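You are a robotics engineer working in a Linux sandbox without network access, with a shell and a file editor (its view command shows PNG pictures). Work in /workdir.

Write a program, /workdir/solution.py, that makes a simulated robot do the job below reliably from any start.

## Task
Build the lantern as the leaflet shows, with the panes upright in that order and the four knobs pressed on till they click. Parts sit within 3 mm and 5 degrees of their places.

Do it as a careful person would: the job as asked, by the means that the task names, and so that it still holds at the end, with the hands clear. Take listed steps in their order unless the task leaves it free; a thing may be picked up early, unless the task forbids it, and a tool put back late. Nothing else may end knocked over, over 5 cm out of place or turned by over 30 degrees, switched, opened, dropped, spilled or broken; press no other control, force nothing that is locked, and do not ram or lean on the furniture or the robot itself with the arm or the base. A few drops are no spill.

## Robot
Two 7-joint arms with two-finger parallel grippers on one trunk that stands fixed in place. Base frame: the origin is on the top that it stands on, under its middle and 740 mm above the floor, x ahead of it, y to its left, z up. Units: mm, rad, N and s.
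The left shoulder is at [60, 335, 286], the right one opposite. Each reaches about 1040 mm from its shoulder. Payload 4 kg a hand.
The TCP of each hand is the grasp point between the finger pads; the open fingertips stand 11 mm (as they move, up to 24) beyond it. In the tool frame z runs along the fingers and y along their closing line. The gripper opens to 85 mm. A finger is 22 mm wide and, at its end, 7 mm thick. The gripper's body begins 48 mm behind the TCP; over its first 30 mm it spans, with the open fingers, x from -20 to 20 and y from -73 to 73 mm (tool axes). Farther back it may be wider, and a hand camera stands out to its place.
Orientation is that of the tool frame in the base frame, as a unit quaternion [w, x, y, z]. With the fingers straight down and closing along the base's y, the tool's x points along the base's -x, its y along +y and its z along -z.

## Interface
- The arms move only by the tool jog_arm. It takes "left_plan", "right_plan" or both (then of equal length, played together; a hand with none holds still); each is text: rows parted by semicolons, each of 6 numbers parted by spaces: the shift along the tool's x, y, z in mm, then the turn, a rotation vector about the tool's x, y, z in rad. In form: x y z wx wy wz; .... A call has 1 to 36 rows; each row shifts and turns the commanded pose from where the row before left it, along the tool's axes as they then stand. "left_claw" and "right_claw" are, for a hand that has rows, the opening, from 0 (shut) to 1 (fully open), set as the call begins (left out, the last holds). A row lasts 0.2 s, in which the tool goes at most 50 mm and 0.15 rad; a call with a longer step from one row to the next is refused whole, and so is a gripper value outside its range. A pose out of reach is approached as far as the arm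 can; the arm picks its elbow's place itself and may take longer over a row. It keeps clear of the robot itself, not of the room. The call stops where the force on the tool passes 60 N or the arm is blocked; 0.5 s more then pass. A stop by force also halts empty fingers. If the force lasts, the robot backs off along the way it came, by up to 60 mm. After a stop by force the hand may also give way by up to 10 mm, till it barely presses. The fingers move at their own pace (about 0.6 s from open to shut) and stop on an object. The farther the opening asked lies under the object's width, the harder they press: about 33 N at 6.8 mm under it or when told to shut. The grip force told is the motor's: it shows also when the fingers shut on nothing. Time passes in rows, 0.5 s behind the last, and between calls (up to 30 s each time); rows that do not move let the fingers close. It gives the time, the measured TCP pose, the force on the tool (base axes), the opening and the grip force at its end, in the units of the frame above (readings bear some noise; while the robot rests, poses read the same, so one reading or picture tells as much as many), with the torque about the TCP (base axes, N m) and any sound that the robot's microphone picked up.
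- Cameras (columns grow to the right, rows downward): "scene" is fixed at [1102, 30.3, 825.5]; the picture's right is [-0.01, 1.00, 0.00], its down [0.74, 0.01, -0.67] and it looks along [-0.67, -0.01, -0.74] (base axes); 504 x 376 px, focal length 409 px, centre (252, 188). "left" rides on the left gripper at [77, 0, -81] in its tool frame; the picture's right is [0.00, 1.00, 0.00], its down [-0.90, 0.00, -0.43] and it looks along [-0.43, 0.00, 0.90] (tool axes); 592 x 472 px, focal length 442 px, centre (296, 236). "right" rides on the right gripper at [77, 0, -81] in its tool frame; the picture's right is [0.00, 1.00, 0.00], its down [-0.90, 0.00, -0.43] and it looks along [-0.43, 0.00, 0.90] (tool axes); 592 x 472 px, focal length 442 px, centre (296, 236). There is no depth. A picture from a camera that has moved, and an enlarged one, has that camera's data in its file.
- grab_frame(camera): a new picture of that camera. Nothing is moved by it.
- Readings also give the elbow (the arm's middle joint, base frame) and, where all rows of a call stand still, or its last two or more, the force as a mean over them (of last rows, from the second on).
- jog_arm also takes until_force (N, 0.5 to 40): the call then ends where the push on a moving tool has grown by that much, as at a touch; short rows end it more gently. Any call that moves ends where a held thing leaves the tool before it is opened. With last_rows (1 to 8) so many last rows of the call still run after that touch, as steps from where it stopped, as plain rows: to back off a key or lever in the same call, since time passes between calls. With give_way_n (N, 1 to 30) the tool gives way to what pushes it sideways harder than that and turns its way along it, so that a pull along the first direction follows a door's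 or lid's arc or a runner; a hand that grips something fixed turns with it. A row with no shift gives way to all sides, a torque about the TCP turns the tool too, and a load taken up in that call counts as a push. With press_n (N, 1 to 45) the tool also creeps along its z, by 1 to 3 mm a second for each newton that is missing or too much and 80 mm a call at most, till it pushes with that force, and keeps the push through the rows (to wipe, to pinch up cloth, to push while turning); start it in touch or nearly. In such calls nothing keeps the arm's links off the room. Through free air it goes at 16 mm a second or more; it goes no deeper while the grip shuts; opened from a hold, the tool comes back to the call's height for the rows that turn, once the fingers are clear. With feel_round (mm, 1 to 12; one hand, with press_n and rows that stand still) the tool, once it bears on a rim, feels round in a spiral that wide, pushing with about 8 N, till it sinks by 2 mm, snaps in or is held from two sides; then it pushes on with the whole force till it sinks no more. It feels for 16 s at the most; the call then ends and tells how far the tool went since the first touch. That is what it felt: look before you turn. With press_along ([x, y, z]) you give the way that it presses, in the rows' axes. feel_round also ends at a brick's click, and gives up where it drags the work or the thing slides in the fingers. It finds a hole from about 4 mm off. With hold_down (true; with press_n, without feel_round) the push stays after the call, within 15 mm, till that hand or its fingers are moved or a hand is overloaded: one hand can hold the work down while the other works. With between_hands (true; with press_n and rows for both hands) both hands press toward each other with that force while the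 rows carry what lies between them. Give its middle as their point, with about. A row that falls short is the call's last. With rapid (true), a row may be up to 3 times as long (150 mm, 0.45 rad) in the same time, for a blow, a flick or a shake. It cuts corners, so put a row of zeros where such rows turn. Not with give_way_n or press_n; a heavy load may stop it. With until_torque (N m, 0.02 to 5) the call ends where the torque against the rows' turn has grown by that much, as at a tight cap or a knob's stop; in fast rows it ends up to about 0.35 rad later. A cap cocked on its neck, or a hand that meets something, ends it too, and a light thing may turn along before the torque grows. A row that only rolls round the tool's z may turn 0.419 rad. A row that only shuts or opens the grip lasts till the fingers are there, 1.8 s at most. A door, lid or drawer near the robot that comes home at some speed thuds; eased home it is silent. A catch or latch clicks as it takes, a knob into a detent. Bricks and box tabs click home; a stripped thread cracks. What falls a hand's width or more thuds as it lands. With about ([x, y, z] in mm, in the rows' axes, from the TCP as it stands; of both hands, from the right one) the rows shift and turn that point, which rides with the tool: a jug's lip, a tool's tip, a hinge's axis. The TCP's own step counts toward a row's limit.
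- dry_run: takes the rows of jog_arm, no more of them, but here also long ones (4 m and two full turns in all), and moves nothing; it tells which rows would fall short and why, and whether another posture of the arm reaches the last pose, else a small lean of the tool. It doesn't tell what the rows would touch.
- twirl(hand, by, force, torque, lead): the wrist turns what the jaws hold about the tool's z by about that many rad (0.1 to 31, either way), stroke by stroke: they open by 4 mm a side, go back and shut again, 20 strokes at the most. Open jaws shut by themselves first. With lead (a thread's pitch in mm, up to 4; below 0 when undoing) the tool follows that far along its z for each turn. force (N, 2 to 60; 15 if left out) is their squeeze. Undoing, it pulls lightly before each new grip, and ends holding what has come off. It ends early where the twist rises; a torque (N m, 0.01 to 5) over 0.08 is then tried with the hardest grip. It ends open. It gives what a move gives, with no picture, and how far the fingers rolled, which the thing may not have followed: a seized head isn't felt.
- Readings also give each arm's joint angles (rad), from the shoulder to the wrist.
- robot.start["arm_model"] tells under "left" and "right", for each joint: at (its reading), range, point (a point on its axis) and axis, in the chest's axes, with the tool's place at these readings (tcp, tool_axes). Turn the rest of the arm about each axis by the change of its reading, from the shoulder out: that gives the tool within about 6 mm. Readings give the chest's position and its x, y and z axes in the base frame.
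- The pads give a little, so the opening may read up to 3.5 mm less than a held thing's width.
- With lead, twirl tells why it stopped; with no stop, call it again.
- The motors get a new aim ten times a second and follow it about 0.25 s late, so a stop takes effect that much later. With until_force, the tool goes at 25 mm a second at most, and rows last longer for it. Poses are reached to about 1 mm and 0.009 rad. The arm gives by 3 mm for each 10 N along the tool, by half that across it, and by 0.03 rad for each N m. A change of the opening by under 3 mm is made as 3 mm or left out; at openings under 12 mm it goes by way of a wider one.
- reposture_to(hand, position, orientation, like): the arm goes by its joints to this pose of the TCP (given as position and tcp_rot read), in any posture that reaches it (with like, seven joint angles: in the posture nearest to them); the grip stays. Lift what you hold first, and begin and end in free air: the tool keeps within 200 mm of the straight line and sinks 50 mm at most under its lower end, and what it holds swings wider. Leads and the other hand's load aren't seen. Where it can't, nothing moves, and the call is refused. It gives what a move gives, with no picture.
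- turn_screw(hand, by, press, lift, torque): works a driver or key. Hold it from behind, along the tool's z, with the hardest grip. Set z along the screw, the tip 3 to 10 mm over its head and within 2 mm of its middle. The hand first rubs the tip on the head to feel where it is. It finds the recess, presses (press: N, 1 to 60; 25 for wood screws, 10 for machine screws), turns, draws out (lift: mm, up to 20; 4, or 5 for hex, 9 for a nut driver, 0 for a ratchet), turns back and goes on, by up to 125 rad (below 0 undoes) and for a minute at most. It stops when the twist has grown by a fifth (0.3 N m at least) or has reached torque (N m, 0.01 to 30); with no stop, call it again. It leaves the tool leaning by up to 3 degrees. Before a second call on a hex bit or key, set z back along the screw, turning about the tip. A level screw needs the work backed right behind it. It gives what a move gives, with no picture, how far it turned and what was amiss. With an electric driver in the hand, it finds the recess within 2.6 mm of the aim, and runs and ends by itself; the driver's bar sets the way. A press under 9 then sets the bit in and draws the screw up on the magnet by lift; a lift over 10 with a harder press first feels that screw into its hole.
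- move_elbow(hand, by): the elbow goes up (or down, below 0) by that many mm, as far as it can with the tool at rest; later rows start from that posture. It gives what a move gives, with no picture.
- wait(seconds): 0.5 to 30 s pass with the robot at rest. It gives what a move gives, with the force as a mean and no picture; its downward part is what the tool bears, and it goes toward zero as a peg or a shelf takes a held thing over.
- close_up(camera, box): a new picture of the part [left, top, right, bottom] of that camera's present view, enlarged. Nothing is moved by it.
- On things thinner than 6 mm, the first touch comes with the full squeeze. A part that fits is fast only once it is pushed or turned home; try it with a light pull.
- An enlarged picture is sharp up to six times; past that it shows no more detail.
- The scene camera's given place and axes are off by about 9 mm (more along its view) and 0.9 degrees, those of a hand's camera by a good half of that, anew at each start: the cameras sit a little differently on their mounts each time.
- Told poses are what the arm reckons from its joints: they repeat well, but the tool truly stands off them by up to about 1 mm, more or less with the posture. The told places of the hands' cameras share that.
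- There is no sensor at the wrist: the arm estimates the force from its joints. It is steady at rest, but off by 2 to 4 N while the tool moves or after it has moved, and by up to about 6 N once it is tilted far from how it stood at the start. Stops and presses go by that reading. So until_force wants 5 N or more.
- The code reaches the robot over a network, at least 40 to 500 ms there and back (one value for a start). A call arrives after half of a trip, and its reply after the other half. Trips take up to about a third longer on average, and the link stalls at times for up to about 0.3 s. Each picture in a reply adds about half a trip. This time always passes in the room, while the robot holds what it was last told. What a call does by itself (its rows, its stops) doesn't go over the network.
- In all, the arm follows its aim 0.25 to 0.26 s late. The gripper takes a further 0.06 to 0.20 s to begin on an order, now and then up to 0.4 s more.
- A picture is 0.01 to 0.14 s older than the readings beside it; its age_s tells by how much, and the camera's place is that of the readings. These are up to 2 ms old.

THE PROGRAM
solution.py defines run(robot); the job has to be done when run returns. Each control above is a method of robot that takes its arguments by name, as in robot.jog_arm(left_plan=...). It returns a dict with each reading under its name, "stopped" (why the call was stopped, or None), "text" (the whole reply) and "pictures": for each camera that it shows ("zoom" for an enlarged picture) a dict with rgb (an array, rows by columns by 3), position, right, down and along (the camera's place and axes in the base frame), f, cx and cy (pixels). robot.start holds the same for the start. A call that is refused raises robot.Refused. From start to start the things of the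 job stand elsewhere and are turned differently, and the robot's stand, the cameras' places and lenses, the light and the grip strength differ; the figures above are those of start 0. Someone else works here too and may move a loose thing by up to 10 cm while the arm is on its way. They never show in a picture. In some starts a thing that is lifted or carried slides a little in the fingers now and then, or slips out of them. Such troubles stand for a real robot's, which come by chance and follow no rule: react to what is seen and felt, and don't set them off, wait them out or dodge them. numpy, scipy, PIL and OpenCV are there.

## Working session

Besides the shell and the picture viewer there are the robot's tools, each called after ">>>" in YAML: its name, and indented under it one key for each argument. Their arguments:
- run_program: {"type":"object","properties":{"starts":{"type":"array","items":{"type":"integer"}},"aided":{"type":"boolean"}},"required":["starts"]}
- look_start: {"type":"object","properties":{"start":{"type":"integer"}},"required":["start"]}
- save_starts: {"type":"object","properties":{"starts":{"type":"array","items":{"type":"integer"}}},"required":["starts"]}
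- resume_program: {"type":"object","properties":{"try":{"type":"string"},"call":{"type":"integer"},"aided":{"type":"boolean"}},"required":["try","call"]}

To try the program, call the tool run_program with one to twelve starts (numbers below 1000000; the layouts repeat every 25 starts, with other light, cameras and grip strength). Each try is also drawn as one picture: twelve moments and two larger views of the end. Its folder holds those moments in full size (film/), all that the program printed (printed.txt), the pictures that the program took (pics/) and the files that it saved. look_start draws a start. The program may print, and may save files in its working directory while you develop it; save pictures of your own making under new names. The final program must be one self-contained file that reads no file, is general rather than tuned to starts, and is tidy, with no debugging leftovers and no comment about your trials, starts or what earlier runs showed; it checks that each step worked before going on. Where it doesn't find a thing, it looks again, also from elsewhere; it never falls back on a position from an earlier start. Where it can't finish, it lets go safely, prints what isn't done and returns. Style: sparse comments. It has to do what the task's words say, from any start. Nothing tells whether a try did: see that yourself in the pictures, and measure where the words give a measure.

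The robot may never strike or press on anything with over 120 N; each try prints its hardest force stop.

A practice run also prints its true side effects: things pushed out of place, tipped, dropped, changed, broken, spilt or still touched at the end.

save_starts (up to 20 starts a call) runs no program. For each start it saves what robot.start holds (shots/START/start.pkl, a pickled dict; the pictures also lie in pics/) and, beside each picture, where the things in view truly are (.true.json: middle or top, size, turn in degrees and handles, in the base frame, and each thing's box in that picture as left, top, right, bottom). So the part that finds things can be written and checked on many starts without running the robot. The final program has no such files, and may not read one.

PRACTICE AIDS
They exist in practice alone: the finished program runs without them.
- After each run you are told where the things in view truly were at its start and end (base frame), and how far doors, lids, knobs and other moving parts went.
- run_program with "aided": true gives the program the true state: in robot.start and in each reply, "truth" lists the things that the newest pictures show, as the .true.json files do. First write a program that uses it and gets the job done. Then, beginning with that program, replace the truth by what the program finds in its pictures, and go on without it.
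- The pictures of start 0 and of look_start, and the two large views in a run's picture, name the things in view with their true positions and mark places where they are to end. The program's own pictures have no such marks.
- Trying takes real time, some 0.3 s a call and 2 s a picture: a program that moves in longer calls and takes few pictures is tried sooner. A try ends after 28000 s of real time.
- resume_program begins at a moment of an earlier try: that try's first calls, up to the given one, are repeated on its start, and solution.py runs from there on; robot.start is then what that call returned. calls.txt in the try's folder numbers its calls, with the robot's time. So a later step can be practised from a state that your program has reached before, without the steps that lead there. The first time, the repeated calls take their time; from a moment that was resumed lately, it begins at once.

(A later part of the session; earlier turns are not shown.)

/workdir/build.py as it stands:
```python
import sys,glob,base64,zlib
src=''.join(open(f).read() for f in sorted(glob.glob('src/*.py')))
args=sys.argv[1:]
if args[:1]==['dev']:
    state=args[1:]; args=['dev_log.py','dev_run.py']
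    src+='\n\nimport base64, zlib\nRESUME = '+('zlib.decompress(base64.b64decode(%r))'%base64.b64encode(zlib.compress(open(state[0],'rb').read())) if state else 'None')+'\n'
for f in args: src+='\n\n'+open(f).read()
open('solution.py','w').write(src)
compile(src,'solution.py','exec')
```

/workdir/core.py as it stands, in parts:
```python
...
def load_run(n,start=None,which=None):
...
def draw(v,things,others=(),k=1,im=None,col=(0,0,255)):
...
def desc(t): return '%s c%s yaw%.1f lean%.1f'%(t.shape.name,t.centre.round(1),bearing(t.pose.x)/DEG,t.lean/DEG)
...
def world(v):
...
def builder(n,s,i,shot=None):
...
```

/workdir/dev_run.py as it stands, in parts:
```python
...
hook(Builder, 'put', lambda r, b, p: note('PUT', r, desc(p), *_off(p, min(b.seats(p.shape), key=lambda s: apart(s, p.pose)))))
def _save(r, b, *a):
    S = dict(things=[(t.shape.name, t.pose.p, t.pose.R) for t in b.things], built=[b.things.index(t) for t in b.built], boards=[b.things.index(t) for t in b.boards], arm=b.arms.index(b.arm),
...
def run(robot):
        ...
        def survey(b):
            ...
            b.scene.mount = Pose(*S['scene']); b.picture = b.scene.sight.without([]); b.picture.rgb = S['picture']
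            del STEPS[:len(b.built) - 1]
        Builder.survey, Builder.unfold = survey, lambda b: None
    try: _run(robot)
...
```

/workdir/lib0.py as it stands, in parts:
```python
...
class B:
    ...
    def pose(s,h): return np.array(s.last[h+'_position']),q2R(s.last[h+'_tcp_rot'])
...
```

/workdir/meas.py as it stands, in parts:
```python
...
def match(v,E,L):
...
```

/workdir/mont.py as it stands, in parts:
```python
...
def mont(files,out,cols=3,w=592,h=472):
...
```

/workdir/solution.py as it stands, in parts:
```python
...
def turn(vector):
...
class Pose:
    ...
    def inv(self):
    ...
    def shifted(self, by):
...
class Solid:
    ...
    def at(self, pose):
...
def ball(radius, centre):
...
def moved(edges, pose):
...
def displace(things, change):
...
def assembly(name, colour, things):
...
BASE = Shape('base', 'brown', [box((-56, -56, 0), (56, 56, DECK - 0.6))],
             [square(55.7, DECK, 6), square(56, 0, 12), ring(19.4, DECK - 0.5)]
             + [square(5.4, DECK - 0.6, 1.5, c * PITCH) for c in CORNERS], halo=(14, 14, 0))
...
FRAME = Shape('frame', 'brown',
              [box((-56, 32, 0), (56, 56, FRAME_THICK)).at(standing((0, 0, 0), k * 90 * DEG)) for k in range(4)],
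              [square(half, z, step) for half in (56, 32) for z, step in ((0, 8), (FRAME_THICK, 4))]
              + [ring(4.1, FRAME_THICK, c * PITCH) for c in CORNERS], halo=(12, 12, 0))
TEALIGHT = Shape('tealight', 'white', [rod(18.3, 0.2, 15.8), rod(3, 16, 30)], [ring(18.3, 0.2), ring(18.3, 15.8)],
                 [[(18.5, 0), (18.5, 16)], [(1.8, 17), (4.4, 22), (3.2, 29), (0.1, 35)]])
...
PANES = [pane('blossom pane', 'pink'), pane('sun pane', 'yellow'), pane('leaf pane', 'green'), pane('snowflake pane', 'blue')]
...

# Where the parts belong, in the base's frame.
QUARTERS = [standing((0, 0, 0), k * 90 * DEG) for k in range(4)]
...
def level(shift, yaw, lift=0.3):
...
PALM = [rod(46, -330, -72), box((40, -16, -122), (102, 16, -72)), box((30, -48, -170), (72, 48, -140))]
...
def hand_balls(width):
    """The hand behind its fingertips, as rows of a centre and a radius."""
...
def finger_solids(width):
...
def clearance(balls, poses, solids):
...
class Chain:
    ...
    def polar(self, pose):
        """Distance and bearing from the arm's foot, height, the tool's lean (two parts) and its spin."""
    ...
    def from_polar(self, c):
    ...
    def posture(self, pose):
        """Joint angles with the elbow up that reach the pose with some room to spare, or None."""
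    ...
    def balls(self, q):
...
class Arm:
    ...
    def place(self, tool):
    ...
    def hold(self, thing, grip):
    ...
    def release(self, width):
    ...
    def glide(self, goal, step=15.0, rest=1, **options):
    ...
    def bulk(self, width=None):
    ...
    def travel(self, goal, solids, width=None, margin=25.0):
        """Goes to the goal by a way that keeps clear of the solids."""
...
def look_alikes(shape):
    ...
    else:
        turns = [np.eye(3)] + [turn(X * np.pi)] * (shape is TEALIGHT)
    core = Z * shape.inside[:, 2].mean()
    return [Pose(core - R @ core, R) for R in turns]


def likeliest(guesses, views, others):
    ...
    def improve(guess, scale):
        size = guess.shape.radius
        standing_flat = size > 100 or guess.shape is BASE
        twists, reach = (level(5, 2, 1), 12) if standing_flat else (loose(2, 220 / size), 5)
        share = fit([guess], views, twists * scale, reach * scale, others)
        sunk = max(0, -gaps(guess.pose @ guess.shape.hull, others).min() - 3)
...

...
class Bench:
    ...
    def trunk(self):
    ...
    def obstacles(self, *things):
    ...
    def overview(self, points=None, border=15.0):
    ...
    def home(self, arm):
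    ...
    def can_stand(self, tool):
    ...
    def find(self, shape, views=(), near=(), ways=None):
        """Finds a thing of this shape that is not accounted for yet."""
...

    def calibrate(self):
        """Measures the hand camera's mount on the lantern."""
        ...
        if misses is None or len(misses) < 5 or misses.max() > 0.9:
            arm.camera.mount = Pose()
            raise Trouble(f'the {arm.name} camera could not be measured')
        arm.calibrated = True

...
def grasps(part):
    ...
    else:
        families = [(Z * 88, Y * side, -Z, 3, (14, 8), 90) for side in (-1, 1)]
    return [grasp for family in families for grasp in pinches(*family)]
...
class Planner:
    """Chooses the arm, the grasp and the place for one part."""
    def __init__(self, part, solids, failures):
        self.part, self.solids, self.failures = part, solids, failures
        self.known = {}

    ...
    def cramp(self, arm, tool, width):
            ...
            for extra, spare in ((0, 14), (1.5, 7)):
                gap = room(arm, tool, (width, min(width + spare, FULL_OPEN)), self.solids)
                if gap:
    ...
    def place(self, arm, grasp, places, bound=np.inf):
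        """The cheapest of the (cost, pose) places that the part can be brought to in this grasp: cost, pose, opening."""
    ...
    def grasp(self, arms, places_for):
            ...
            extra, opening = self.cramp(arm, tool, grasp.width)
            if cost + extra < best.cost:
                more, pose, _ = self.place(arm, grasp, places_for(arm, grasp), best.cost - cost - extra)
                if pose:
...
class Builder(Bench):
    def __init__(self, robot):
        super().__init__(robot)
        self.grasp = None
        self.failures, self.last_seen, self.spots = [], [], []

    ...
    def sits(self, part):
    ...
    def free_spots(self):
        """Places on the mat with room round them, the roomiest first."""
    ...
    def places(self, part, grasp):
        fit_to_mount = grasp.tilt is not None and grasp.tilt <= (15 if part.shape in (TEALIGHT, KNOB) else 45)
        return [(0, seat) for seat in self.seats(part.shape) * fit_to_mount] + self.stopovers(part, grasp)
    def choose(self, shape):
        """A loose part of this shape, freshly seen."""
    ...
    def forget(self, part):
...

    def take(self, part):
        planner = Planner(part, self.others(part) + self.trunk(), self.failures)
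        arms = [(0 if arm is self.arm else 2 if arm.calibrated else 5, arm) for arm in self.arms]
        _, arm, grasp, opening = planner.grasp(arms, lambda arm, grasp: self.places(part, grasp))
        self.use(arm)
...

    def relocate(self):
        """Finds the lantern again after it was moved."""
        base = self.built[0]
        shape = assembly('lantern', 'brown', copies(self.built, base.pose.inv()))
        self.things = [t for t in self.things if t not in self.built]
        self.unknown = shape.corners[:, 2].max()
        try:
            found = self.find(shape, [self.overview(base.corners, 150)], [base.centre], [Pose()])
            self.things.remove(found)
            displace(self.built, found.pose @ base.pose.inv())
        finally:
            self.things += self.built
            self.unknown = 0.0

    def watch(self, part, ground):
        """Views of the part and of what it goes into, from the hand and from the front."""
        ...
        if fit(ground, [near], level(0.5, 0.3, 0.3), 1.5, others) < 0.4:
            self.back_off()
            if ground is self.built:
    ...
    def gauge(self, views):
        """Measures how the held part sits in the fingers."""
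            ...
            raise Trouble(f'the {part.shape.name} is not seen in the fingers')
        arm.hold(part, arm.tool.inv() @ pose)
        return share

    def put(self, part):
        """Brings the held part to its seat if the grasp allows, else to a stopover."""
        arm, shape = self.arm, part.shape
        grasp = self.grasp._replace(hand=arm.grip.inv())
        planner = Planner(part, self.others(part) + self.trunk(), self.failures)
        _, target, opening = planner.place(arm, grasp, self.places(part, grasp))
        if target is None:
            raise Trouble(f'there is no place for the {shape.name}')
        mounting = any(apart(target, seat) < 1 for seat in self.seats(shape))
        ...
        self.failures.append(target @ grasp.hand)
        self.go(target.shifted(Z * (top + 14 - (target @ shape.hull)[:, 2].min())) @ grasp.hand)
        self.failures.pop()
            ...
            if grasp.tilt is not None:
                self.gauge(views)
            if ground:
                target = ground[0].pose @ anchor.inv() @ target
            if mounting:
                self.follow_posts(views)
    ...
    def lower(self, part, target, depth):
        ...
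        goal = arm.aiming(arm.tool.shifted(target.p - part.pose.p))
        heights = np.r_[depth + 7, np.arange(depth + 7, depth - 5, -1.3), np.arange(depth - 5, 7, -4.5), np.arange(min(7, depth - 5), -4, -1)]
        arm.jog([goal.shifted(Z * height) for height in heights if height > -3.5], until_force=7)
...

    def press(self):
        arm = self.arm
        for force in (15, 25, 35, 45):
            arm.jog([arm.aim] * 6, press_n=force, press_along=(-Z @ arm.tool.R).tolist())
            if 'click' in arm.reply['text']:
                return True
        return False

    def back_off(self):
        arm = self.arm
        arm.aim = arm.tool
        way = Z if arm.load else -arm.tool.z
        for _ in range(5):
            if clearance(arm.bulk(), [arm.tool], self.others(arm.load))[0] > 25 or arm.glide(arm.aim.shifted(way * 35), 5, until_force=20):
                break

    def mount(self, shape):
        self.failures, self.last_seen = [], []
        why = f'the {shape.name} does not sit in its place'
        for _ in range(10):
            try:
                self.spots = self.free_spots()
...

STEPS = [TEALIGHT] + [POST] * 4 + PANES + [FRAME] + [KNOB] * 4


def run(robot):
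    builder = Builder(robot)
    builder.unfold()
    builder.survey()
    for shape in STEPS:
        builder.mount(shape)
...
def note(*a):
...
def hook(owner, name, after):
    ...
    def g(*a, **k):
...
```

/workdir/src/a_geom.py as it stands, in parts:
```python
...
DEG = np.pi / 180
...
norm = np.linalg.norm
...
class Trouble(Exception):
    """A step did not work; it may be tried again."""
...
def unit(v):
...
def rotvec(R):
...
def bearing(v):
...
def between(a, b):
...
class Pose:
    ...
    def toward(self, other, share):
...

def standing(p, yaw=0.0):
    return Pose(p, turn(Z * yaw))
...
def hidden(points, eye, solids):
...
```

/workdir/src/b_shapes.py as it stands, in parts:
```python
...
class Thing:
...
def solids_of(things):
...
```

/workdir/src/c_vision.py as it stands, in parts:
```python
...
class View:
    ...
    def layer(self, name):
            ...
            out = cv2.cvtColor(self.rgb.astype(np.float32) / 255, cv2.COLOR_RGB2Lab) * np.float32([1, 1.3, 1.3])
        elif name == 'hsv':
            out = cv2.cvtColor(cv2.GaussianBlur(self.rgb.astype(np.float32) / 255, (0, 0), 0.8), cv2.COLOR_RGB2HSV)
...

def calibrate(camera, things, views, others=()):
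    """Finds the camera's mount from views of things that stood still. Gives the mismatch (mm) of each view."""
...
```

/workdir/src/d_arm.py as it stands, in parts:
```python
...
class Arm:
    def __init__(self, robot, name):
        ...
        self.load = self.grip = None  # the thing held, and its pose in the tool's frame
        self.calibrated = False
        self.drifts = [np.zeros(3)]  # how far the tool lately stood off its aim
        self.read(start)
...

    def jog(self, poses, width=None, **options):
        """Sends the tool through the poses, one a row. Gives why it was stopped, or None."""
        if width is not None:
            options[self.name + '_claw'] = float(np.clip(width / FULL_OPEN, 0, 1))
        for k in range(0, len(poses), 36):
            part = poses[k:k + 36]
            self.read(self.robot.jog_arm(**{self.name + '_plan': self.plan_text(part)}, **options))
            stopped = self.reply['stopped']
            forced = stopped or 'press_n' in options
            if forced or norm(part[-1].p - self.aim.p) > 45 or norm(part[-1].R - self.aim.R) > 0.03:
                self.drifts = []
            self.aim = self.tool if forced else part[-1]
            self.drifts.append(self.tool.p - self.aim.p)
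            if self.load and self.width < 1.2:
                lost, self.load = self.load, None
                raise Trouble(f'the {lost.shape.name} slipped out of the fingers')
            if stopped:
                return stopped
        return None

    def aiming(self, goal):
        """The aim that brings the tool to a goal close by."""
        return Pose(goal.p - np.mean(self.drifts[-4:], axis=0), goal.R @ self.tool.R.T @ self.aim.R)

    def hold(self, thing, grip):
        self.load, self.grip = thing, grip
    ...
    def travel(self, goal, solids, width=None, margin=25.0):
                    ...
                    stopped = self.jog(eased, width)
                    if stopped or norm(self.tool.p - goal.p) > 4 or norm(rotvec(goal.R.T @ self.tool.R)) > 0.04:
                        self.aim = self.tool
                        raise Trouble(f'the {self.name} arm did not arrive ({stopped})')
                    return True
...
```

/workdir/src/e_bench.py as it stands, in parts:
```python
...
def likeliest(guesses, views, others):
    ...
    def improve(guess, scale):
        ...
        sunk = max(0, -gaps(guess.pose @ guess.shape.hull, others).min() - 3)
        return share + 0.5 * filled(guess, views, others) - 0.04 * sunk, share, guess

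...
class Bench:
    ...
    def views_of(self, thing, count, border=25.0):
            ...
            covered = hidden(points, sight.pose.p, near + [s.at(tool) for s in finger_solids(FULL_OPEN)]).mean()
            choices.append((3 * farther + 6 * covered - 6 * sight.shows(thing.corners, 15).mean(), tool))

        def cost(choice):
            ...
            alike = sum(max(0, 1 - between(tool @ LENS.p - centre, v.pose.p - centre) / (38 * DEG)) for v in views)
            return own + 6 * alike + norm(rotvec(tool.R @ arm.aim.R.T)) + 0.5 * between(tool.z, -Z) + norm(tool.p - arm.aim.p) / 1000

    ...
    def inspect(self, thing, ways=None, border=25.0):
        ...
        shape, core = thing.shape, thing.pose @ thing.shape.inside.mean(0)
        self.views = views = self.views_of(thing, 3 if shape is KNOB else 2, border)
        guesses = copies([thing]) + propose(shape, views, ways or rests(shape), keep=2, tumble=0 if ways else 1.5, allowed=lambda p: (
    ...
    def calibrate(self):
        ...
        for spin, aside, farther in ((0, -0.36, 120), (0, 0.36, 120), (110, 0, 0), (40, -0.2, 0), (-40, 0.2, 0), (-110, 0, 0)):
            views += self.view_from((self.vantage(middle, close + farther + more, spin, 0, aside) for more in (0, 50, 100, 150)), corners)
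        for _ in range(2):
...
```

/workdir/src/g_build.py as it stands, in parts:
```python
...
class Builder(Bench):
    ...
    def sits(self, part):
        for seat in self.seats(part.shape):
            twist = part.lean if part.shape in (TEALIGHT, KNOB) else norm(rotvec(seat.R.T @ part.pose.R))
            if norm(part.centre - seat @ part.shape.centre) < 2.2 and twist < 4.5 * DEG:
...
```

View /workdir/v/a.png

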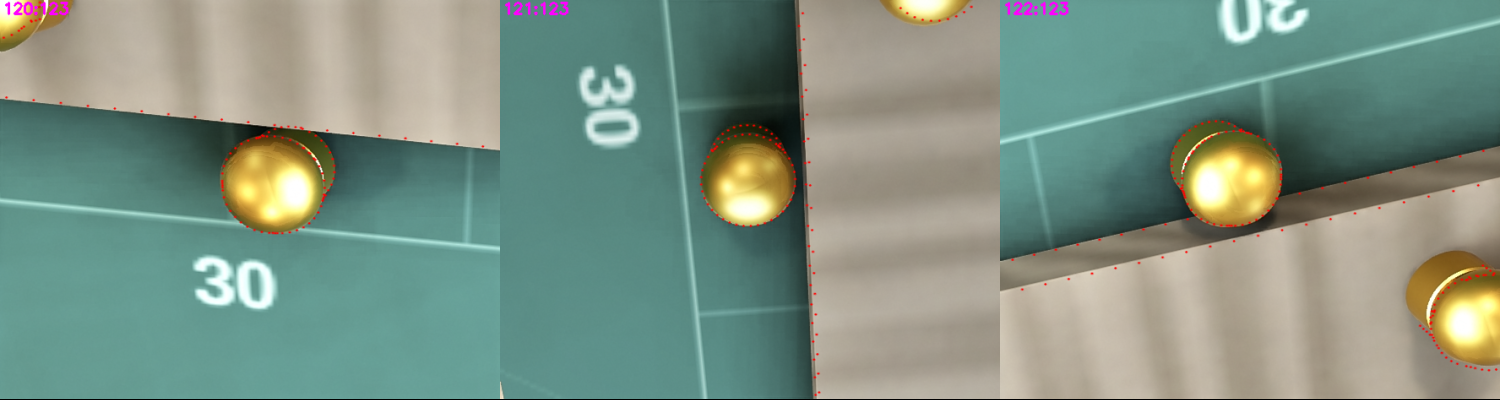

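```bash
cd /workdir; sed -n '40,44p' runs/014_start4/log.txt | cut -c1-150; cat > t.py <<'E'
from core import *
ims=[]
for ids in ([24,25],[27,28],[36,37],[45,46],[48,49],[51,52],[60,61]):
    V=load_run(14,4,ids); W=world(V[1]); 
    posts=[t for t in W if t.shape is POST and not t.built]
    p=min(posts,key=lambda t:sum(norm(v.project(t.centre[None])[0]-v.size/2) for v in V))
    others=solids_of([t for t in W if t is not p])
    fit([p],V,loose(2,2),5,others); fit([p],V,loose(.5,.5),2,others)
    r=[]
    for q in QUARTERS:
        t=Thing(POST,p.pose@q); r.append([fit([t],V,loose(.3,.5),1.5,others)]+[fit(copies([t]),[v],loose(.01,.01),1.5,others) for v in V])
    print(ids,desc(p),np.round(r,2).tolist())
    if len(ims)<6: ims+=[draw(v,[],others) for v in V]
mont(ims,'v/a.png',3,592,472)
E
python3 t.py
```

```text
[c72 t139 v23] STATE 2
[c78 t146 v25]   likeliest 3 post c[ 328.4 -134.7   67.8] yaw0.2 lean0.1/110 0.81 0.81
[c78 t146 v25]   likeliest 8 post c[ 328.4 -134.6   67.8] yaw90.3 lean0.1/114 0.8 0.84
[c78 t146 v25] inspect True post c[ 328.4 -134.6   67.8] yaw90.3 lean0.1/114
[c78 t146 v25] plan 0.09 right tilt 0 [ 0.  0. 66.] 30 [331.96   0.63  81.43  -0.     0.    -0.62] cpu 27
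[24, 25] post c[ 328.4 -134.7   67.8] yaw0.2 lean0.1 [[0.81, 0.82, 0.8], [0.8, 0.78, 0.81], [0.71, 0.65, 0.78], [0.74, 0.71, 0.78]]
[27, 28] post c[ 328.6 -134.5   68. ] yaw89.7 lean0.2 [[0.78, 0.78, 0.78], [0.69, 0.65, 0.74], [0.74, 0.71, 0.77], [0.81, 0.83, 0.8]]
[36, 37] post c[ 276.2 -134.6   67.6] yaw0.2 lean0.3 [[0.75, 0.77, 0.72], [0.7, 0.72, 0.67], [0.6, 0.71, 0.52], [0.67, 0.77, 0.58]]
[45, 46] post c[ 224.4 -135.    67.9] yaw0.1 lean0.3 [[0.76, 0.73, 0.78], [0.7, 0.68, 0.73], [0.61, 0.52, 0.72], [0.68, 0.59, 0.8]]
[48, 49] post c[ 224.5 -134.8   67.8] yaw0.4 lean0.2 [[0.83, 0.83, 0.83], [0.8, 0.78, 0.82], [0.76, 0.73, 0.8], [0.8, 0.79, 0.82]]
[51, 52] post c[ 224.6 -134.9   67.8] yaw0.1 lean0.3 [[0.78, 0.82, 0.76], [0.69, 0.68, 0.71], [0.63, 0.59, 0.69], [0.76, 0.74, 0.78]]
[60, 61] post c[ 172.4 -134.8   68.2] yaw-0.5 lean0.2 [[0.76, 0.73, 0.79], [0.68, 0.72, 0.65], [0.58, 0.58, 0.58], [0.66, 0.6, 0.73]]
```

View /workdir/v/a.png

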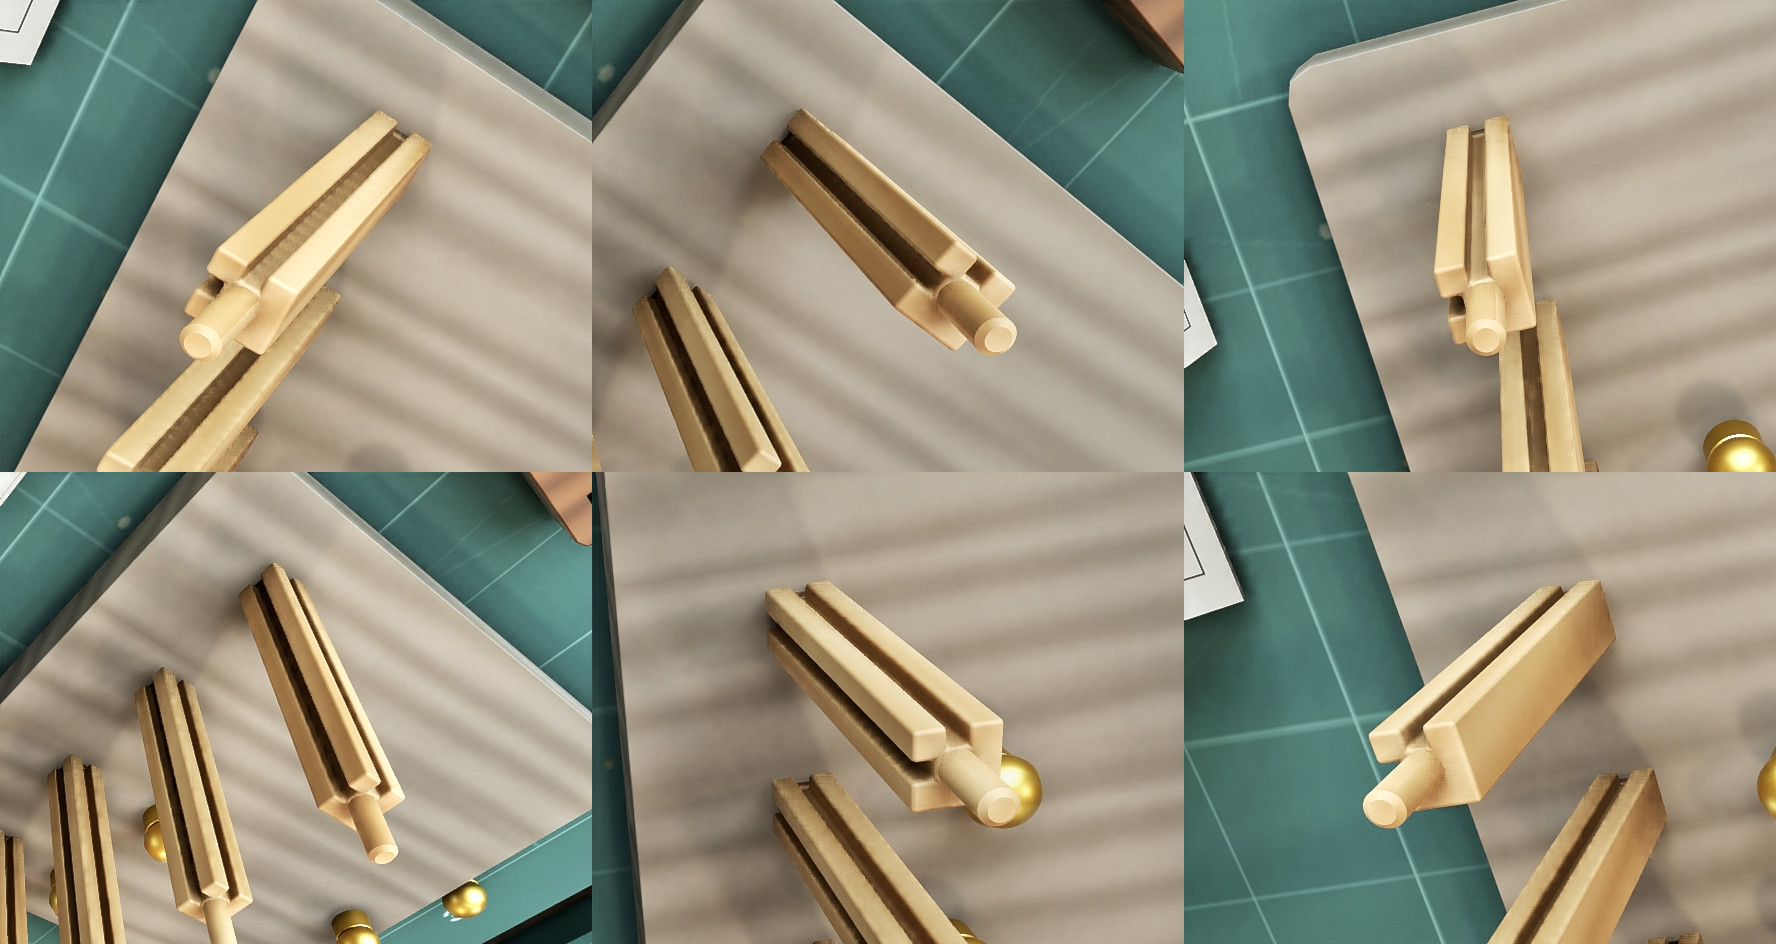

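```bash
cd /workdir; grep 'took\|gauge\|lower' runs/014_start4/log.txt | cut -c1-130
```

```text
[c57 t120 v15] took tealight c[ 328.9 -222.    63. ] yaw170.3 lean0.4/-61 width 36.4
[c61 t124 v17]   gauge 2 0.71 [-0.49 -0.38  1.14] [-0.24  0.3   0.01]
[c64 t127 v19]   gauge 2 0.68 [ 0.02 -0.34  0.32] [-0.39 -1.24  0.  ]
[c67 t130 v21]   gauge 2 0.71 [ 0.02 -0.35  0.31] [-0.37 -1.24  0.  ]
[c68 t134 v21]   lower True [ 0.17 -0.27  0.3 ] [ 0.21  0.2  -0.18] [0. 0. 1.]
[c101 t190 v29] took post c[ 328.3 -133.2   98.6] yaw-0.6 lean0.3/-162 width 16.0
[c105 t194 v31]   gauge 2 0.89 [-0.52 -0.37 -1.26] [-0.14  0.07 -0.07]
[c108 t199 v33]   gauge 2 0.9 [-0.27 -0.35 -1.36] [-0.11  0.02 -0.02]
[c109 t205 v33]   lower True [-0.31  0.08  1.04] [0.12 0.13 0.1 ] [-0.6 -1.   2.3]
[c127 t234 v38] took post c[ 275.6 -134.5   98. ] yaw0.9 lean0.5/76 width 16.0
[c131 t237 v40]   gauge 2 0.83 [-0.35 -0.24 -0.83] [0.02 0.88 0.05]
[c134 t246 v42]   gauge 2 0.81 [ 0.48 -0.3  -0.24] [-0.03  0.18  0.55]
[c135 t253 v42]   lower True [0.27 0.16 0.66] [-0.28  0.15 -0.51] [-0.4 -0.9  0.9]
[c183 t338 v53] took post c[ 224.4 -135.3   97.6] yaw-0.6 lean0.3/-162 width 16.0
[c188 t350 v55]   gauge 2 0.83 [-0.37 -0.43 -0.31] [-0.23  0.26 -0.02]
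[c191 t360 v57]   gauge 2 0.84 [ 0.06 -0.44  0.04] [-0.21 -0.07 -0.26]
[c192 t366 v57]   lower True [ 0.08 -0.09 -0.03] [ 0.02 -0.45  0.34] [-1.  -0.8  4.8]
[c211 t406 v62] took post c[ 172.5 -134.2   98.3] yaw-1.1 lean0.3/-136 width 16.0
[c215 t412 v64]   gauge 2 0.85 [ 0.2  -0.3   0.18] [-0.45 -0.24  0.11]
[c218 t421 v66]   gauge 2 0.78 [ 0.77 -0.28  0.02] [-0.43 -0.55  0.31]
[c219 t428 v66]   lower True [-0.16 -0.66  0.94] [-0.12  0.74 -0.6 ] [ 1.2 -1.2  1.2]
[c237 t455 v71] took blossom pane c[ 689.7 -184.6   88.1] yaw10.1 lean1.2/-91 width 2.9
[c241 t460 v73]   gauge 2 0.81 [-0.15 -0.19  0.41] [-0.16 -0.13 -0.36]
[c244 t464 v75]   gauge 2 0.85 [-0.3  -0.32  0.42] [-0.11 -0.39 -0.12]
[c246 t476 v75]   lower True [-0.18  0.15  0.21] [ 0.13  0.18 -0.12] [ 0.6 -1.1 -0.6]
[c264 t505 v80] took sun pane c[ 709.3 -300.4   88.3] yaw9.6 lean1.3/-105 width 2.9
[c268 t510 v82]   gauge 2 0.75 [-2.54 -0.33 15.07] [-0.19 -0.69 -0.05]
[c271 t513 v84]   gauge 2 0.79 [-2.42 -0.29 14.82] [-0.23 -0.56 -0.11]
[c273 t524 v84]   lower True [-0.49 -1.18  0.09] [-0.44 -0.01  0.13] [-0.6 -2.4  5.6]
[c291 t552 v89] took leaf pane c[ 680.6 -128.3   88.2] yaw9.8 lean1.2/-102 width 2.9
[c295 t556 v91]   gauge 2 0.74 [-0.87 -0.36  2.39] [-0.19  0.42 -0.1 ]
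[c298 t560 v93]   gauge 2 0.82 [-0.59 -0.39  2.89] [-0.14  0.07 -0.04]
[c300 t572 v93]   lower True [-0.96 -0.6   0.34] [-0.27  0.27 -0.11] [ 0.2 -1.1  1.7]
[c330 t617 v102] took snowflake pane c[ 698.7 -243.1   87.7] yaw9.8 lean1.7/-81 width 2.9
[c334 t622 v104]   gauge 2 0.85 [-0.49 -0.63 -0.42] [-0.11  0.38  0.36]
[c337 t626 v106]   gauge 2 0.83 [-0.51 -0.5   5.94] [-0.14  0.44  0.21]
[c340 t630 v108]   gauge 2 0.85 [-0.25 -0.55  6.18] [-0.11  0.05  0.28]
[c342 t641 v108]   lower True [-1.15 -0.81  0.19] [-0.21  0.19 -0.28] [-1.3 -2.3  6.6]
[c360 t676 v113] took frame c[ 905.6 -195.6   42.6] yaw148.7 lean5.4/8 width 24.1
[c364 t683 v115]   gauge 2 0.91 [-0.22 -0.42 -0.49] [-0.51  0.17 -0.05]
[c367 t687 v117]   gauge 2 0.91 [-0.26 -0.45 -0.5 ] [-0.56  0.22 -0.08]
[c368 t694 v117]   lower True [-0.18  0.24 -0.26] [ 0.3   0.17 -0.21] [-0.4  1.   3.6]
```

```bash
cd /workdir; cp -r src src_bak1; cat > ed.py <<'E'
def rep(f,a,b,n=1):
    p='/workdir/'+(f if '.' in f else 'src/'+[x for x in __import__('os').listdir('/workdir/src') if x.startswith(f+'_')][0])
    s=open(p).read(); assert s.count(a)==n,(f,s.count(a),a[:80]); open(p,'w').write(s.replace(a,b))
def repdef(f,name,b):
    """replace a def (method or function) by name"""
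    import re
    p='/workdir/src/'+[x for x in __import__('os').listdir('/workdir/src') if x.startswith(f+'_')][0]
    L=open(p).read().split('\n'); ks=[k for k,l in enumerate(L) if re.match(r'\s*def %s\('%name,l) and len(l)-len(l.lstrip())<=4]; assert len(ks)==1,(name,ks)
    k=ks[0]; ind=len(L[k])-len(L[k].lstrip()); e=k+1
    while e<len(L) and (not L[e].strip() or len(L[e])-len(L[e].lstrip())>ind): e+=1
    while not L[e-1].strip(): e-=1
    if b: L[k:e]=b.strip('\n').split('\n')
    else: del L[k:e+(1 if ind else 2)]
    open(p,'w').write('\n'.join(L))
E
cat > t.py <<'E'
from ed import *
rep('a','''def standing(p''','''def twist_between(a, b):
    return norm(rotvec(a.R @ b.R.T))


def apart(a, b):
    return norm(a.p - b.p) + 100 * twist_between(a, b)


def standing(p''')
repdef('f','apart','')
repdef('d','jog','''
    def jog(self, poses, width=None, **options):
        """Sends the tool through the poses, one a row. Gives why it was stopped, or None."""
        start, stopped = self.aim, None
        if width is not None:
            options[self.name + '_claw'] = float(np.clip(width / FULL_OPEN, 0, 1))
        while poses and not stopped:
            rows, poses = poses[:36], poses[36:]
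            self.read(self.robot.jog_arm(**{self.name + '_plan': self.plan_text(rows)}, **options))
            stopped = self.reply['stopped']
            self.aim = min([self.aim] + rows, key=lambda row: apart(row, self.tool)) if stopped else rows[-1]
        self.track(start, stopped or 'press_n' in options)
        if self.load and self.width < 1.2:
            self.dropped, self.load = self.load, None
            raise Trouble(f'the {self.dropped.shape.name} slipped out of the fingers')
        return stopped

    def track(self, start, forced):
        """Keeps the reckoned aim in step with the robot's own."""
        if forced or norm(start.p - self.aim.p) > 45 or twist_between(start, self.aim) > 0.02:
            share = 1 if twist_between(self.aim, self.tool) > 0.025 else 0 if forced else 0.25
            self.aim = Pose(self.tool.p, self.aim.toward(self.tool, share).R)
            self.drifts = []
        self.drifts.append(self.tool.p - self.aim.p)
''')
rep('d','''        self.calibrated = False
''','''        self.dropped = None
        self.calibrated = False
''')
rep('d','''                    if stopped or norm(self.tool.p - goal.p) > 4 or norm(rotvec(goal.R.T @ self.tool.R)) > 0.04:
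                        self.aim = self.tool
''','''                    if stopped or apart(self.tool, goal) > 12:
''')
rep('c','''        elif name == 'hsv':''','''        elif name == 'light':
            out = self.layer('lab')[..., 0]
        elif name == 'hsv':''')
rep('c','''def calibrate(camera''','''def grooved(post, views, others):
    """How well dark stripes on the post's faces, and their lack, agree with where its grooves should be."""
    strips = np.array([[(8.1, y, z) for z in range(8, 96, 4)] for y in (0, -4.8, 4.8)])
    total = 0.0
    for view, (quarter, sign) in itertools.product(views, zip(QUARTERS, (1, 1, -1, -1))):
        face = post.pose @ quarter
        light, shown = view.sample(face @ strips, 'light', 'open')
        clear = shown.all(0) & ~hidden(face @ strips[0], view.pose.p, others)
        if between(face.x, view.pose.p - post.centre) < 81 * DEG and clear.sum() > 6:
            darker = np.median(1 - light[0, clear] / (light[1:, clear].min(0) + 1))
            total += sign * np.clip(darker - 0.06, -0.06, 0.06)
    return total


def calibrate(camera''')
rep('e','''        return share + 0.5 * filled(guess, views, others) - 0.04 * sunk, share, guess''','''        grooves = grooved(guess, views, others) if guess.shape is POST else 0
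        return share + 0.5 * filled(guess, views, others) + grooves - 0.04 * sunk, share, guess''')
rep('e','''            choices.append((3 * farther + 6 * covered - 6 * sight.shows(thing.corners, 15).mean(), tool))''','''            edge_on = max(0, 1 - np.linalg.svd(np.cross(points - points.mean(0), unit(centre - sight.pose.p)))[1][1] / 50)
            choices.append((3 * farther + 6 * (covered + edge_on - sight.shows(thing.corners, 15).mean()), tool))''')
rep('e','''norm(rotvec(tool.R @ arm.aim.R.T))''','twist_between(tool, arm.aim)')
rep('e','3 if shape is KNOB else 2','3 if shape in (KNOB, POST) else 2')
rep('e','''            views += self.view_from((self.vantage(middle, close + farther + more, spin, 0, aside) for more in (0, 50, 100, 150)), corners)''',
'''            ways = itertools.product((0, -15, -30, -45), (0, 50, 100, 150))
            views += self.view_from((self.vantage(middle, close + farther + more, spin, lean, aside) for lean, more in ways), corners)''')
rep('g','norm(rotvec(seat.R.T @ part.pose.R))','twist_between(seat, part.pose)')
E
python3 t.py; cat > t.py <<'E'
from core import *
for ids in ([24,25],[27,28],[36,37],[45,46],[48,49],[51,52],[60,61]):
    V=load_run(14,4,ids); W=world(V[1]); 
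    posts=[t for t in W if t.shape is POST and not t.built]
    p=min(posts,key=lambda t:sum(norm(v.project(t.centre[None])[0]-v.size/2) for v in V))
    others=solids_of([t for t in W if t is not p])
    fit([p],V,loose(2,2),5,others); fit([p],V,loose(.5,.5),2,others)
    strips = np.array([[(8.1, y, z) for z in range(8, 96, 4)] for y in (0, -4.8, 4.8)])
    o=[]
    for v in V:
        for q in QUARTERS:
            face=p.pose@q; a=between(face.x,v.pose.p-p.centre)/DEG
            if a<86:
                l=v.sample(face@strips,'light')[0]; o.append('%d@%d:%.2f'%(round(bearing(face.x)/DEG),a,np.median(1-l[0]/(l[1:].min(0)+1))))
    print(ids,round(bearing(p.pose.x)/DEG),np.round([grooved(Thing(POST,p.pose@q),V,others) for q in QUARTERS],2),o)
E
python3 t.py
```

```text
[24, 25] 0 [ 0.12  0.   -0.12  0.  ] ['0@63:0.38', '-90@84:-0.09', '90@63:0.77']
[27, 28] 90 [-0.06 -0.18  0.06  0.18] ['-90@85:-0.08', '0@71:0.27', '90@51:0.89', '0@74:0.54']
[36, 37] 0 [ 0.24  0.   -0.24  0.  ] ['0@69:0.69', '90@72:0.62', '0@75:0.62', '-90@67:-0.02']
[45, 46] 0 [ 0.21 -0.03 -0.21  0.03] ['0@72:0.71', '-90@69:0.03', '0@72:0.70', '90@70:0.71']
[48, 49] 0 [ 0.12  0.   -0.12  0.  ] ['0@71:0.40', '0@83:0.17', '90@47:0.93']
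[51, 52] 0 [ 0.24  0.   -0.24  0.  ] ['90@80:0.76', '-180@73:-0.14', '0@73:0.73', '90@68:0.67']
[60, 61] -1 [ 0.12  0.   -0.12  0.  ] ['-1@81:0.35', '-91@64:-0.10', '89@83:0.58', '179@71:-0.13']
```

```bash
cd /workdir; grep -n "def grooved\|def track\|def twist_between\|edge_on\|darker - " src/*.py; ls /workdir/ed.py
```

```text
src/a_geom.py:94:def twist_between(a, b):
src/c_vision.py:267:def grooved(post, views, others):
src/c_vision.py:277:            total += sign * np.clip(darker - 0.06, -0.06, 0.06)
src/d_arm.py:187:    def track(self, start, forced):
src/e_bench.py:118:            edge_on = max(0, 1 - np.linalg.svd(np.cross(points - points.mean(0), unit(centre - sight.pose.p)))[1][1] / 50)
src/e_bench.py:119:            choices.append((3 * farther + 6 * (covered + edge_on - sight.shows(thing.corners, 15).mean()), tool))
/workdir/ed.py
```

```bash
cd /workdir; cat > t.py <<'E'
from ed import *
rep('c','np.clip(darker - 0.06, -0.06, 0.06)','np.clip(darker - 0.13, -0.08, 0.08)')
rep('b','''# Where the parts belong''','''STEPS = [TEALIGHT] + [POST] * 4 + PANES + [FRAME] + [KNOB] * 4

# Where the parts belong''')
repdef('d','solids','''
    def solids(self, tool=None):
        """The arm as it stands, or as it would stand with its tool there."""
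        joints = self.chain.posture(tool) if tool else self.joints
        links = [ball(radius, centre) for *centre, radius in self.chain.balls(joints)]
        return [s.at(tool or self.tool) for s in finger_solids(self.width) + PALM] + links
''')
rep('e','''    else:
        turns = [np.eye(3)] + [turn(X * np.pi)] * (shape is TEALIGHT)
''','''    elif shape.name == 'lantern':
        turns = [q.R for q in QUARTERS]
    else:
        turns = [np.eye(3)] + [turn(X * np.pi)] * (shape is TEALIGHT)
''')
rep('e','''        size = guess.shape.radius
        standing_flat = size > 100 or guess.shape is BASE
        twists, reach = (level(5, 2, 1), 12) if standing_flat else (loose(2, 220 / size), 5)
''','''        twists, reach = (loose(2, 220 / guess.shape.radius), 5) if guess.shape in STEPS else (level(5, 2, 1), 12)
''')
rep('e','''    def calibrate(self):''','''    def relocate(self):
        """Finds the lantern again after it was moved."""
        base, unknown = self.built[0], self.unknown
        shape = assembly('lantern', 'brown', copies(self.built, base.pose.inv()))
        self.things = [t for t in self.things if t not in self.built]
        self.unknown = max(unknown, shape.corners[:, 2].max())
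        try:
            found = self.find(shape, [self.overview(base.corners, 150)], [base.centre], [Pose()])
            self.things.remove(found)
            displace(self.built, found.pose @ base.pose.inv())
        finally:
            self.things += self.built
            self.unknown = unknown

    def calibrate(self):''')
rep('e','''            arm.camera.mount = Pose()
            raise''','''            arm.camera.mount = Pose()
            self.relocate()
            raise''')
repdef('g','relocate','')
rep('f','''        self.part, self.solids, self.failures = part, solids, failures
''','''        self.part, self.failures = part, failures
        self.solids = solids  # for each arm, what it has to keep clear of
''')
rep('f','FULL_OPEN)), self.solids)','FULL_OPEN)), self.solids[arm])')
rep('f','''            if cost + extra < best.cost:
                more''','''            if cost + extra < best.cost and clearance(hand_balls(grasp.width), [tool], self.part.solids)[0] > 2:
                more''')
rep('f','3, (14, 8), 90)','3, (20, 14, 8), 90)')
rep('g','''        self.grasp = None
''','''        self.mishaps = (Trouble, robot.Refused)
        self.grasp = None
''')
rep('g','(15 if part.shape in (TEALIGHT, KNOB) else 45)','(20 if part.shape in (TEALIGHT, KNOB) else 50)')
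rep('g','''    def take(self, part):
        planner = Planner(part, self.others(part) + self.trunk(), self.failures)
''','''    def planner(self, part):
        fixed = self.others(part) + self.trunk()
        solids = {arm: fixed + idle.solids(self.home(idle)) for arm, idle in zip(self.arms, self.arms[::-1])}
        return Planner(part, solids, self.failures)

    def take(self, part):
''')
rep('g','= planner.grasp(arms','= self.planner(part).grasp(arms')
rep('g','''        arm.hold(part, arm.tool.inv() @ pose)
''','''        arm.hold(part, arm.tool.inv() @ pose)
        hand = arm.grip.inv()
        if apart(hand, self.grasp.hand) > 9:
            self.grasp = self.grasp._replace(hand=hand, tilt=between(hand.z, -Z) / DEG)
''')
rep('g','''        arm, shape = self.arm, part.shape
        grasp = self.grasp._replace(hand=arm.grip.inv())
        planner = Planner(part, self.others(part) + self.trunk(), self.failures)
        _, target, opening = planner.place(arm, grasp, self.places(part, grasp))
        if target is None:
''','''        arm, shape, grasp = self.arm, part.shape, self.grasp
        _, target, opening = self.planner(part).place(arm, grasp, self.places(part, grasp))
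        if target is None:
            self.set_down()
''')
rep('g','top + 14 -','top + 28 -')
rep('g','''                self.gauge(views)
''','''                self.gauge(views)
            if self.grasp is not grasp:
                raise Trouble(f'the {shape.name} has shifted in the fingers')
''')
rep('g','np.arange(depth - 5, 7, -4.5)','np.arange(depth - 5, 7, -9)')
repdef('g','press','''
    def press(self):
        arm = self.arm
        for force in (12, 22, 33, 45):
            arm.jog([arm.aim] * 6, press_n=force, press_along=unit(-Z @ arm.tool.R * (1, 1, 2)).tolist())
            if 'click' in arm.reply['text']:
                return True
        return False

    def set_down(self):
        """Lays what the hand holds on a free spot of the mat, however it is held."""
        arm = self.arm
        for spot in self.spots:
            reach, angle = arm.chain.polar(Pose(spot))[:2]
            tool = arm.chain.from_polar([reach, angle, 170, 0, 0, 0])
            if self.can_stand(tool) and arm.travel(tool, self.obstacles()):
                break
        arm.glide(arm.aim.shifted(Z * (20 - arm.aim.p[2])), 5, 0, until_force=7)
        arm.release(arm.width + 15)
''')
repdef('g','back_off','''
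    def back_off(self):
        arm = self.arm
        if arm.dropped:
            self.forget(arm.dropped)
            arm.dropped = None
        way = Z if arm.load else -arm.tool.z
        for _ in range(5):
            if clearance(arm.bulk(), [arm.tool], self.others(arm.load))[0] > 15:
                break
            if arm.glide(arm.aim.shifted(way * 30), 5, until_force=20):
                break
''')
repdef('g','mount','''
    def persist(self, step, tries):
        for _ in range(tries):
            try:
                self.back_off()
                return step()
            except self.mishaps as mishap:
                why = str(mishap)
        raise Trouble(why)

    def mount(self, shape):
        def attempt():
            self.spots = self.free_spots()
            part = self.arm.load
            if part is None:
                part = self.choose(shape)
                if self.sits(part):
                    return part
                self.take(part)
            if not self.put(part):
                raise Trouble(f'the {shape.name} does not sit in its place')
            return part

        self.failures, self.last_seen = [], []
        self.built.append(self.persist(attempt, 14))
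''')
rep('g','''STEPS = [TEALIGHT] + [POST] * 4 + PANES + [FRAME] + [KNOB] * 4


''','')
rep('g','    builder.survey()\n','    builder.persist(builder.survey, 4)\n')
rep('g','for shape in STEPS:','for shape in STEPS[len(builder.built) - 1:]:')
rep('dev_run.py','''            del STEPS[:len(b.built) - 1]
''','')
rep('dev_run.py','''def _save(''','''hook(Arm, 'jog', lambda r, a, p, w=None, **k: 'press_n' in k and note('  pressed', k['press_n'], a.tool.p, a.force, a.width))
hook(Arm, 'travel', lambda r, a, g, *x, **k: r and apart(a.tool, g) > 4 and note('  arrived off', a.tool.p - g.p, twist_between(a.tool, g)))
def _save(''')
E
python3 t.py; ls runs/014_start4/state*; python3 build.py dev runs/014_start4/state0372.pkl; ls -la solution.py
```

```text
runs/014_start4/state0043.pkl
runs/014_start4/state0072.pkl
runs/014_start4/state0113.pkl
runs/014_start4/state0139.pkl
runs/014_start4/state0196.pkl
runs/014_start4/state0223.pkl
runs/014_start4/state0250.pkl
runs/014_start4/state0277.pkl
runs/014_start4/state0304.pkl
runs/014_start4/state0346.pkl
runs/014_start4/state0372.pkl
-rw-r--r-- 1 agent agent 2976998 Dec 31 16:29 solution.py
```

>>> resume_program:
  try: "014_start4"
  call: 372
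  aided: true

```text
start 4: the program ran to its end; ended at 3147 s after 1239 calls; force stops 0; side effects: none; picture: runs/015_start4/film.png
truly, at the start (base frame, mm): lantern base middle [460.0, -156.0, 10.0], turned -7.0 degrees; battery tealight middle [328.0, -223.0, 34.0], turned -142.0 degrees; lantern post middle [172.0, -135.0, 69.0], turned 0.0 degrees; lantern post middle [224.0, -135.0, 69.0], turned 0.0 degrees; lantern post middle [276.0, -135.0, 69.0], turned 0.0 degrees; lantern post middle [328.0, -135.0, 69.0], turned 0.0 degrees; blossom pane middle [689.0, -186.0, 59.0], turned 10.0 degrees; sun pane middle [708.0, -301.0, 59.0], turned 10.0 degrees; leaf pane middle [680.0, -129.0, 59.0], turned 10.0 degrees; snowflake pane middle [699.0, -244.0, 59.0], turned 10.0 degrees; lantern frame middle [905.0, -196.0, 12.0], turned -32.0 degrees; lantern knob middle [173.0, -174.0, 27.0], turned 123.0 degrees; lantern knob middle [226.0, -182.0, 27.0], turned -38.0 degrees; lantern knob middle [265.0, -342.0, 11.0], turned 48.0 degrees; lantern knob middle [224.0, -308.0, 27.0], turned 20.0 degrees; lantern leaflet middle [500.0, 50.0, 133.0], turned 0.0 degrees
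truly, at the end (base frame, mm): lantern base middle [462.0, -155.0, 10.0], turned -7.0 degrees; battery tealight middle [461.0, -155.0, 33.0], turned -140.0 degrees; lantern post middle [498.0, -202.0, 73.0], turned 82.0 degrees; lantern post middle [509.0, -119.0, 73.0], turned 173.0 degrees; lantern post middle [415.0, -192.0, 73.0], turned -7.0 degrees; lantern post middle [425.0, -108.0, 73.0], turned -97.0 degrees; blossom pane middle [457.0, -197.0, 70.0], turned -7.0 degrees; sun pane middle [503.0, -160.0, 70.0], turned 83.0 degrees; leaf pane middle [467.0, -114.0, 70.0], turned -7.0 degrees; snowflake pane middle [420.0, -150.0, 70.0], turned 83.0 degrees; lantern frame middle [462.0, -155.0, 125.0], turned 83.0 degrees; lantern knob middle [425.0, -108.0, 141.0], turned 92.0 degrees; lantern knob middle [415.0, -192.0, 141.0], turned -52.0 degrees; lantern knob middle [498.0, -202.0, 141.0], turned 82.0 degrees; lantern knob middle [509.0, -119.0, 141.0], turned 33.0 degrees; lantern leaflet middle [500.0, 54.0, 133.0], turned 1.0 degrees
Traceback (most recent call last):
  File "solution.py", line 1692, in run
    try: _run(robot)
         ~~~~^^^^^^^
  File "solution.py", line 1603, in run
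    builder.mount(shape)
    ~~~~~~~~~~~~~^^^^^^^
  File "solution.py", line 1628, in g
    r = f(*a, **k); after(r, *a, **k); return r
  File "solution.py", line 1595, in mount
    self.built.append(self.persist(attempt, 14))
                      ~~~~~~~~~~~~^^^^^^^^^^^^^
  File "solution.py", line 1579, in persist
    raise Trouble(why)
<run_path>.Trouble: the knob is no longer where it was seen
```

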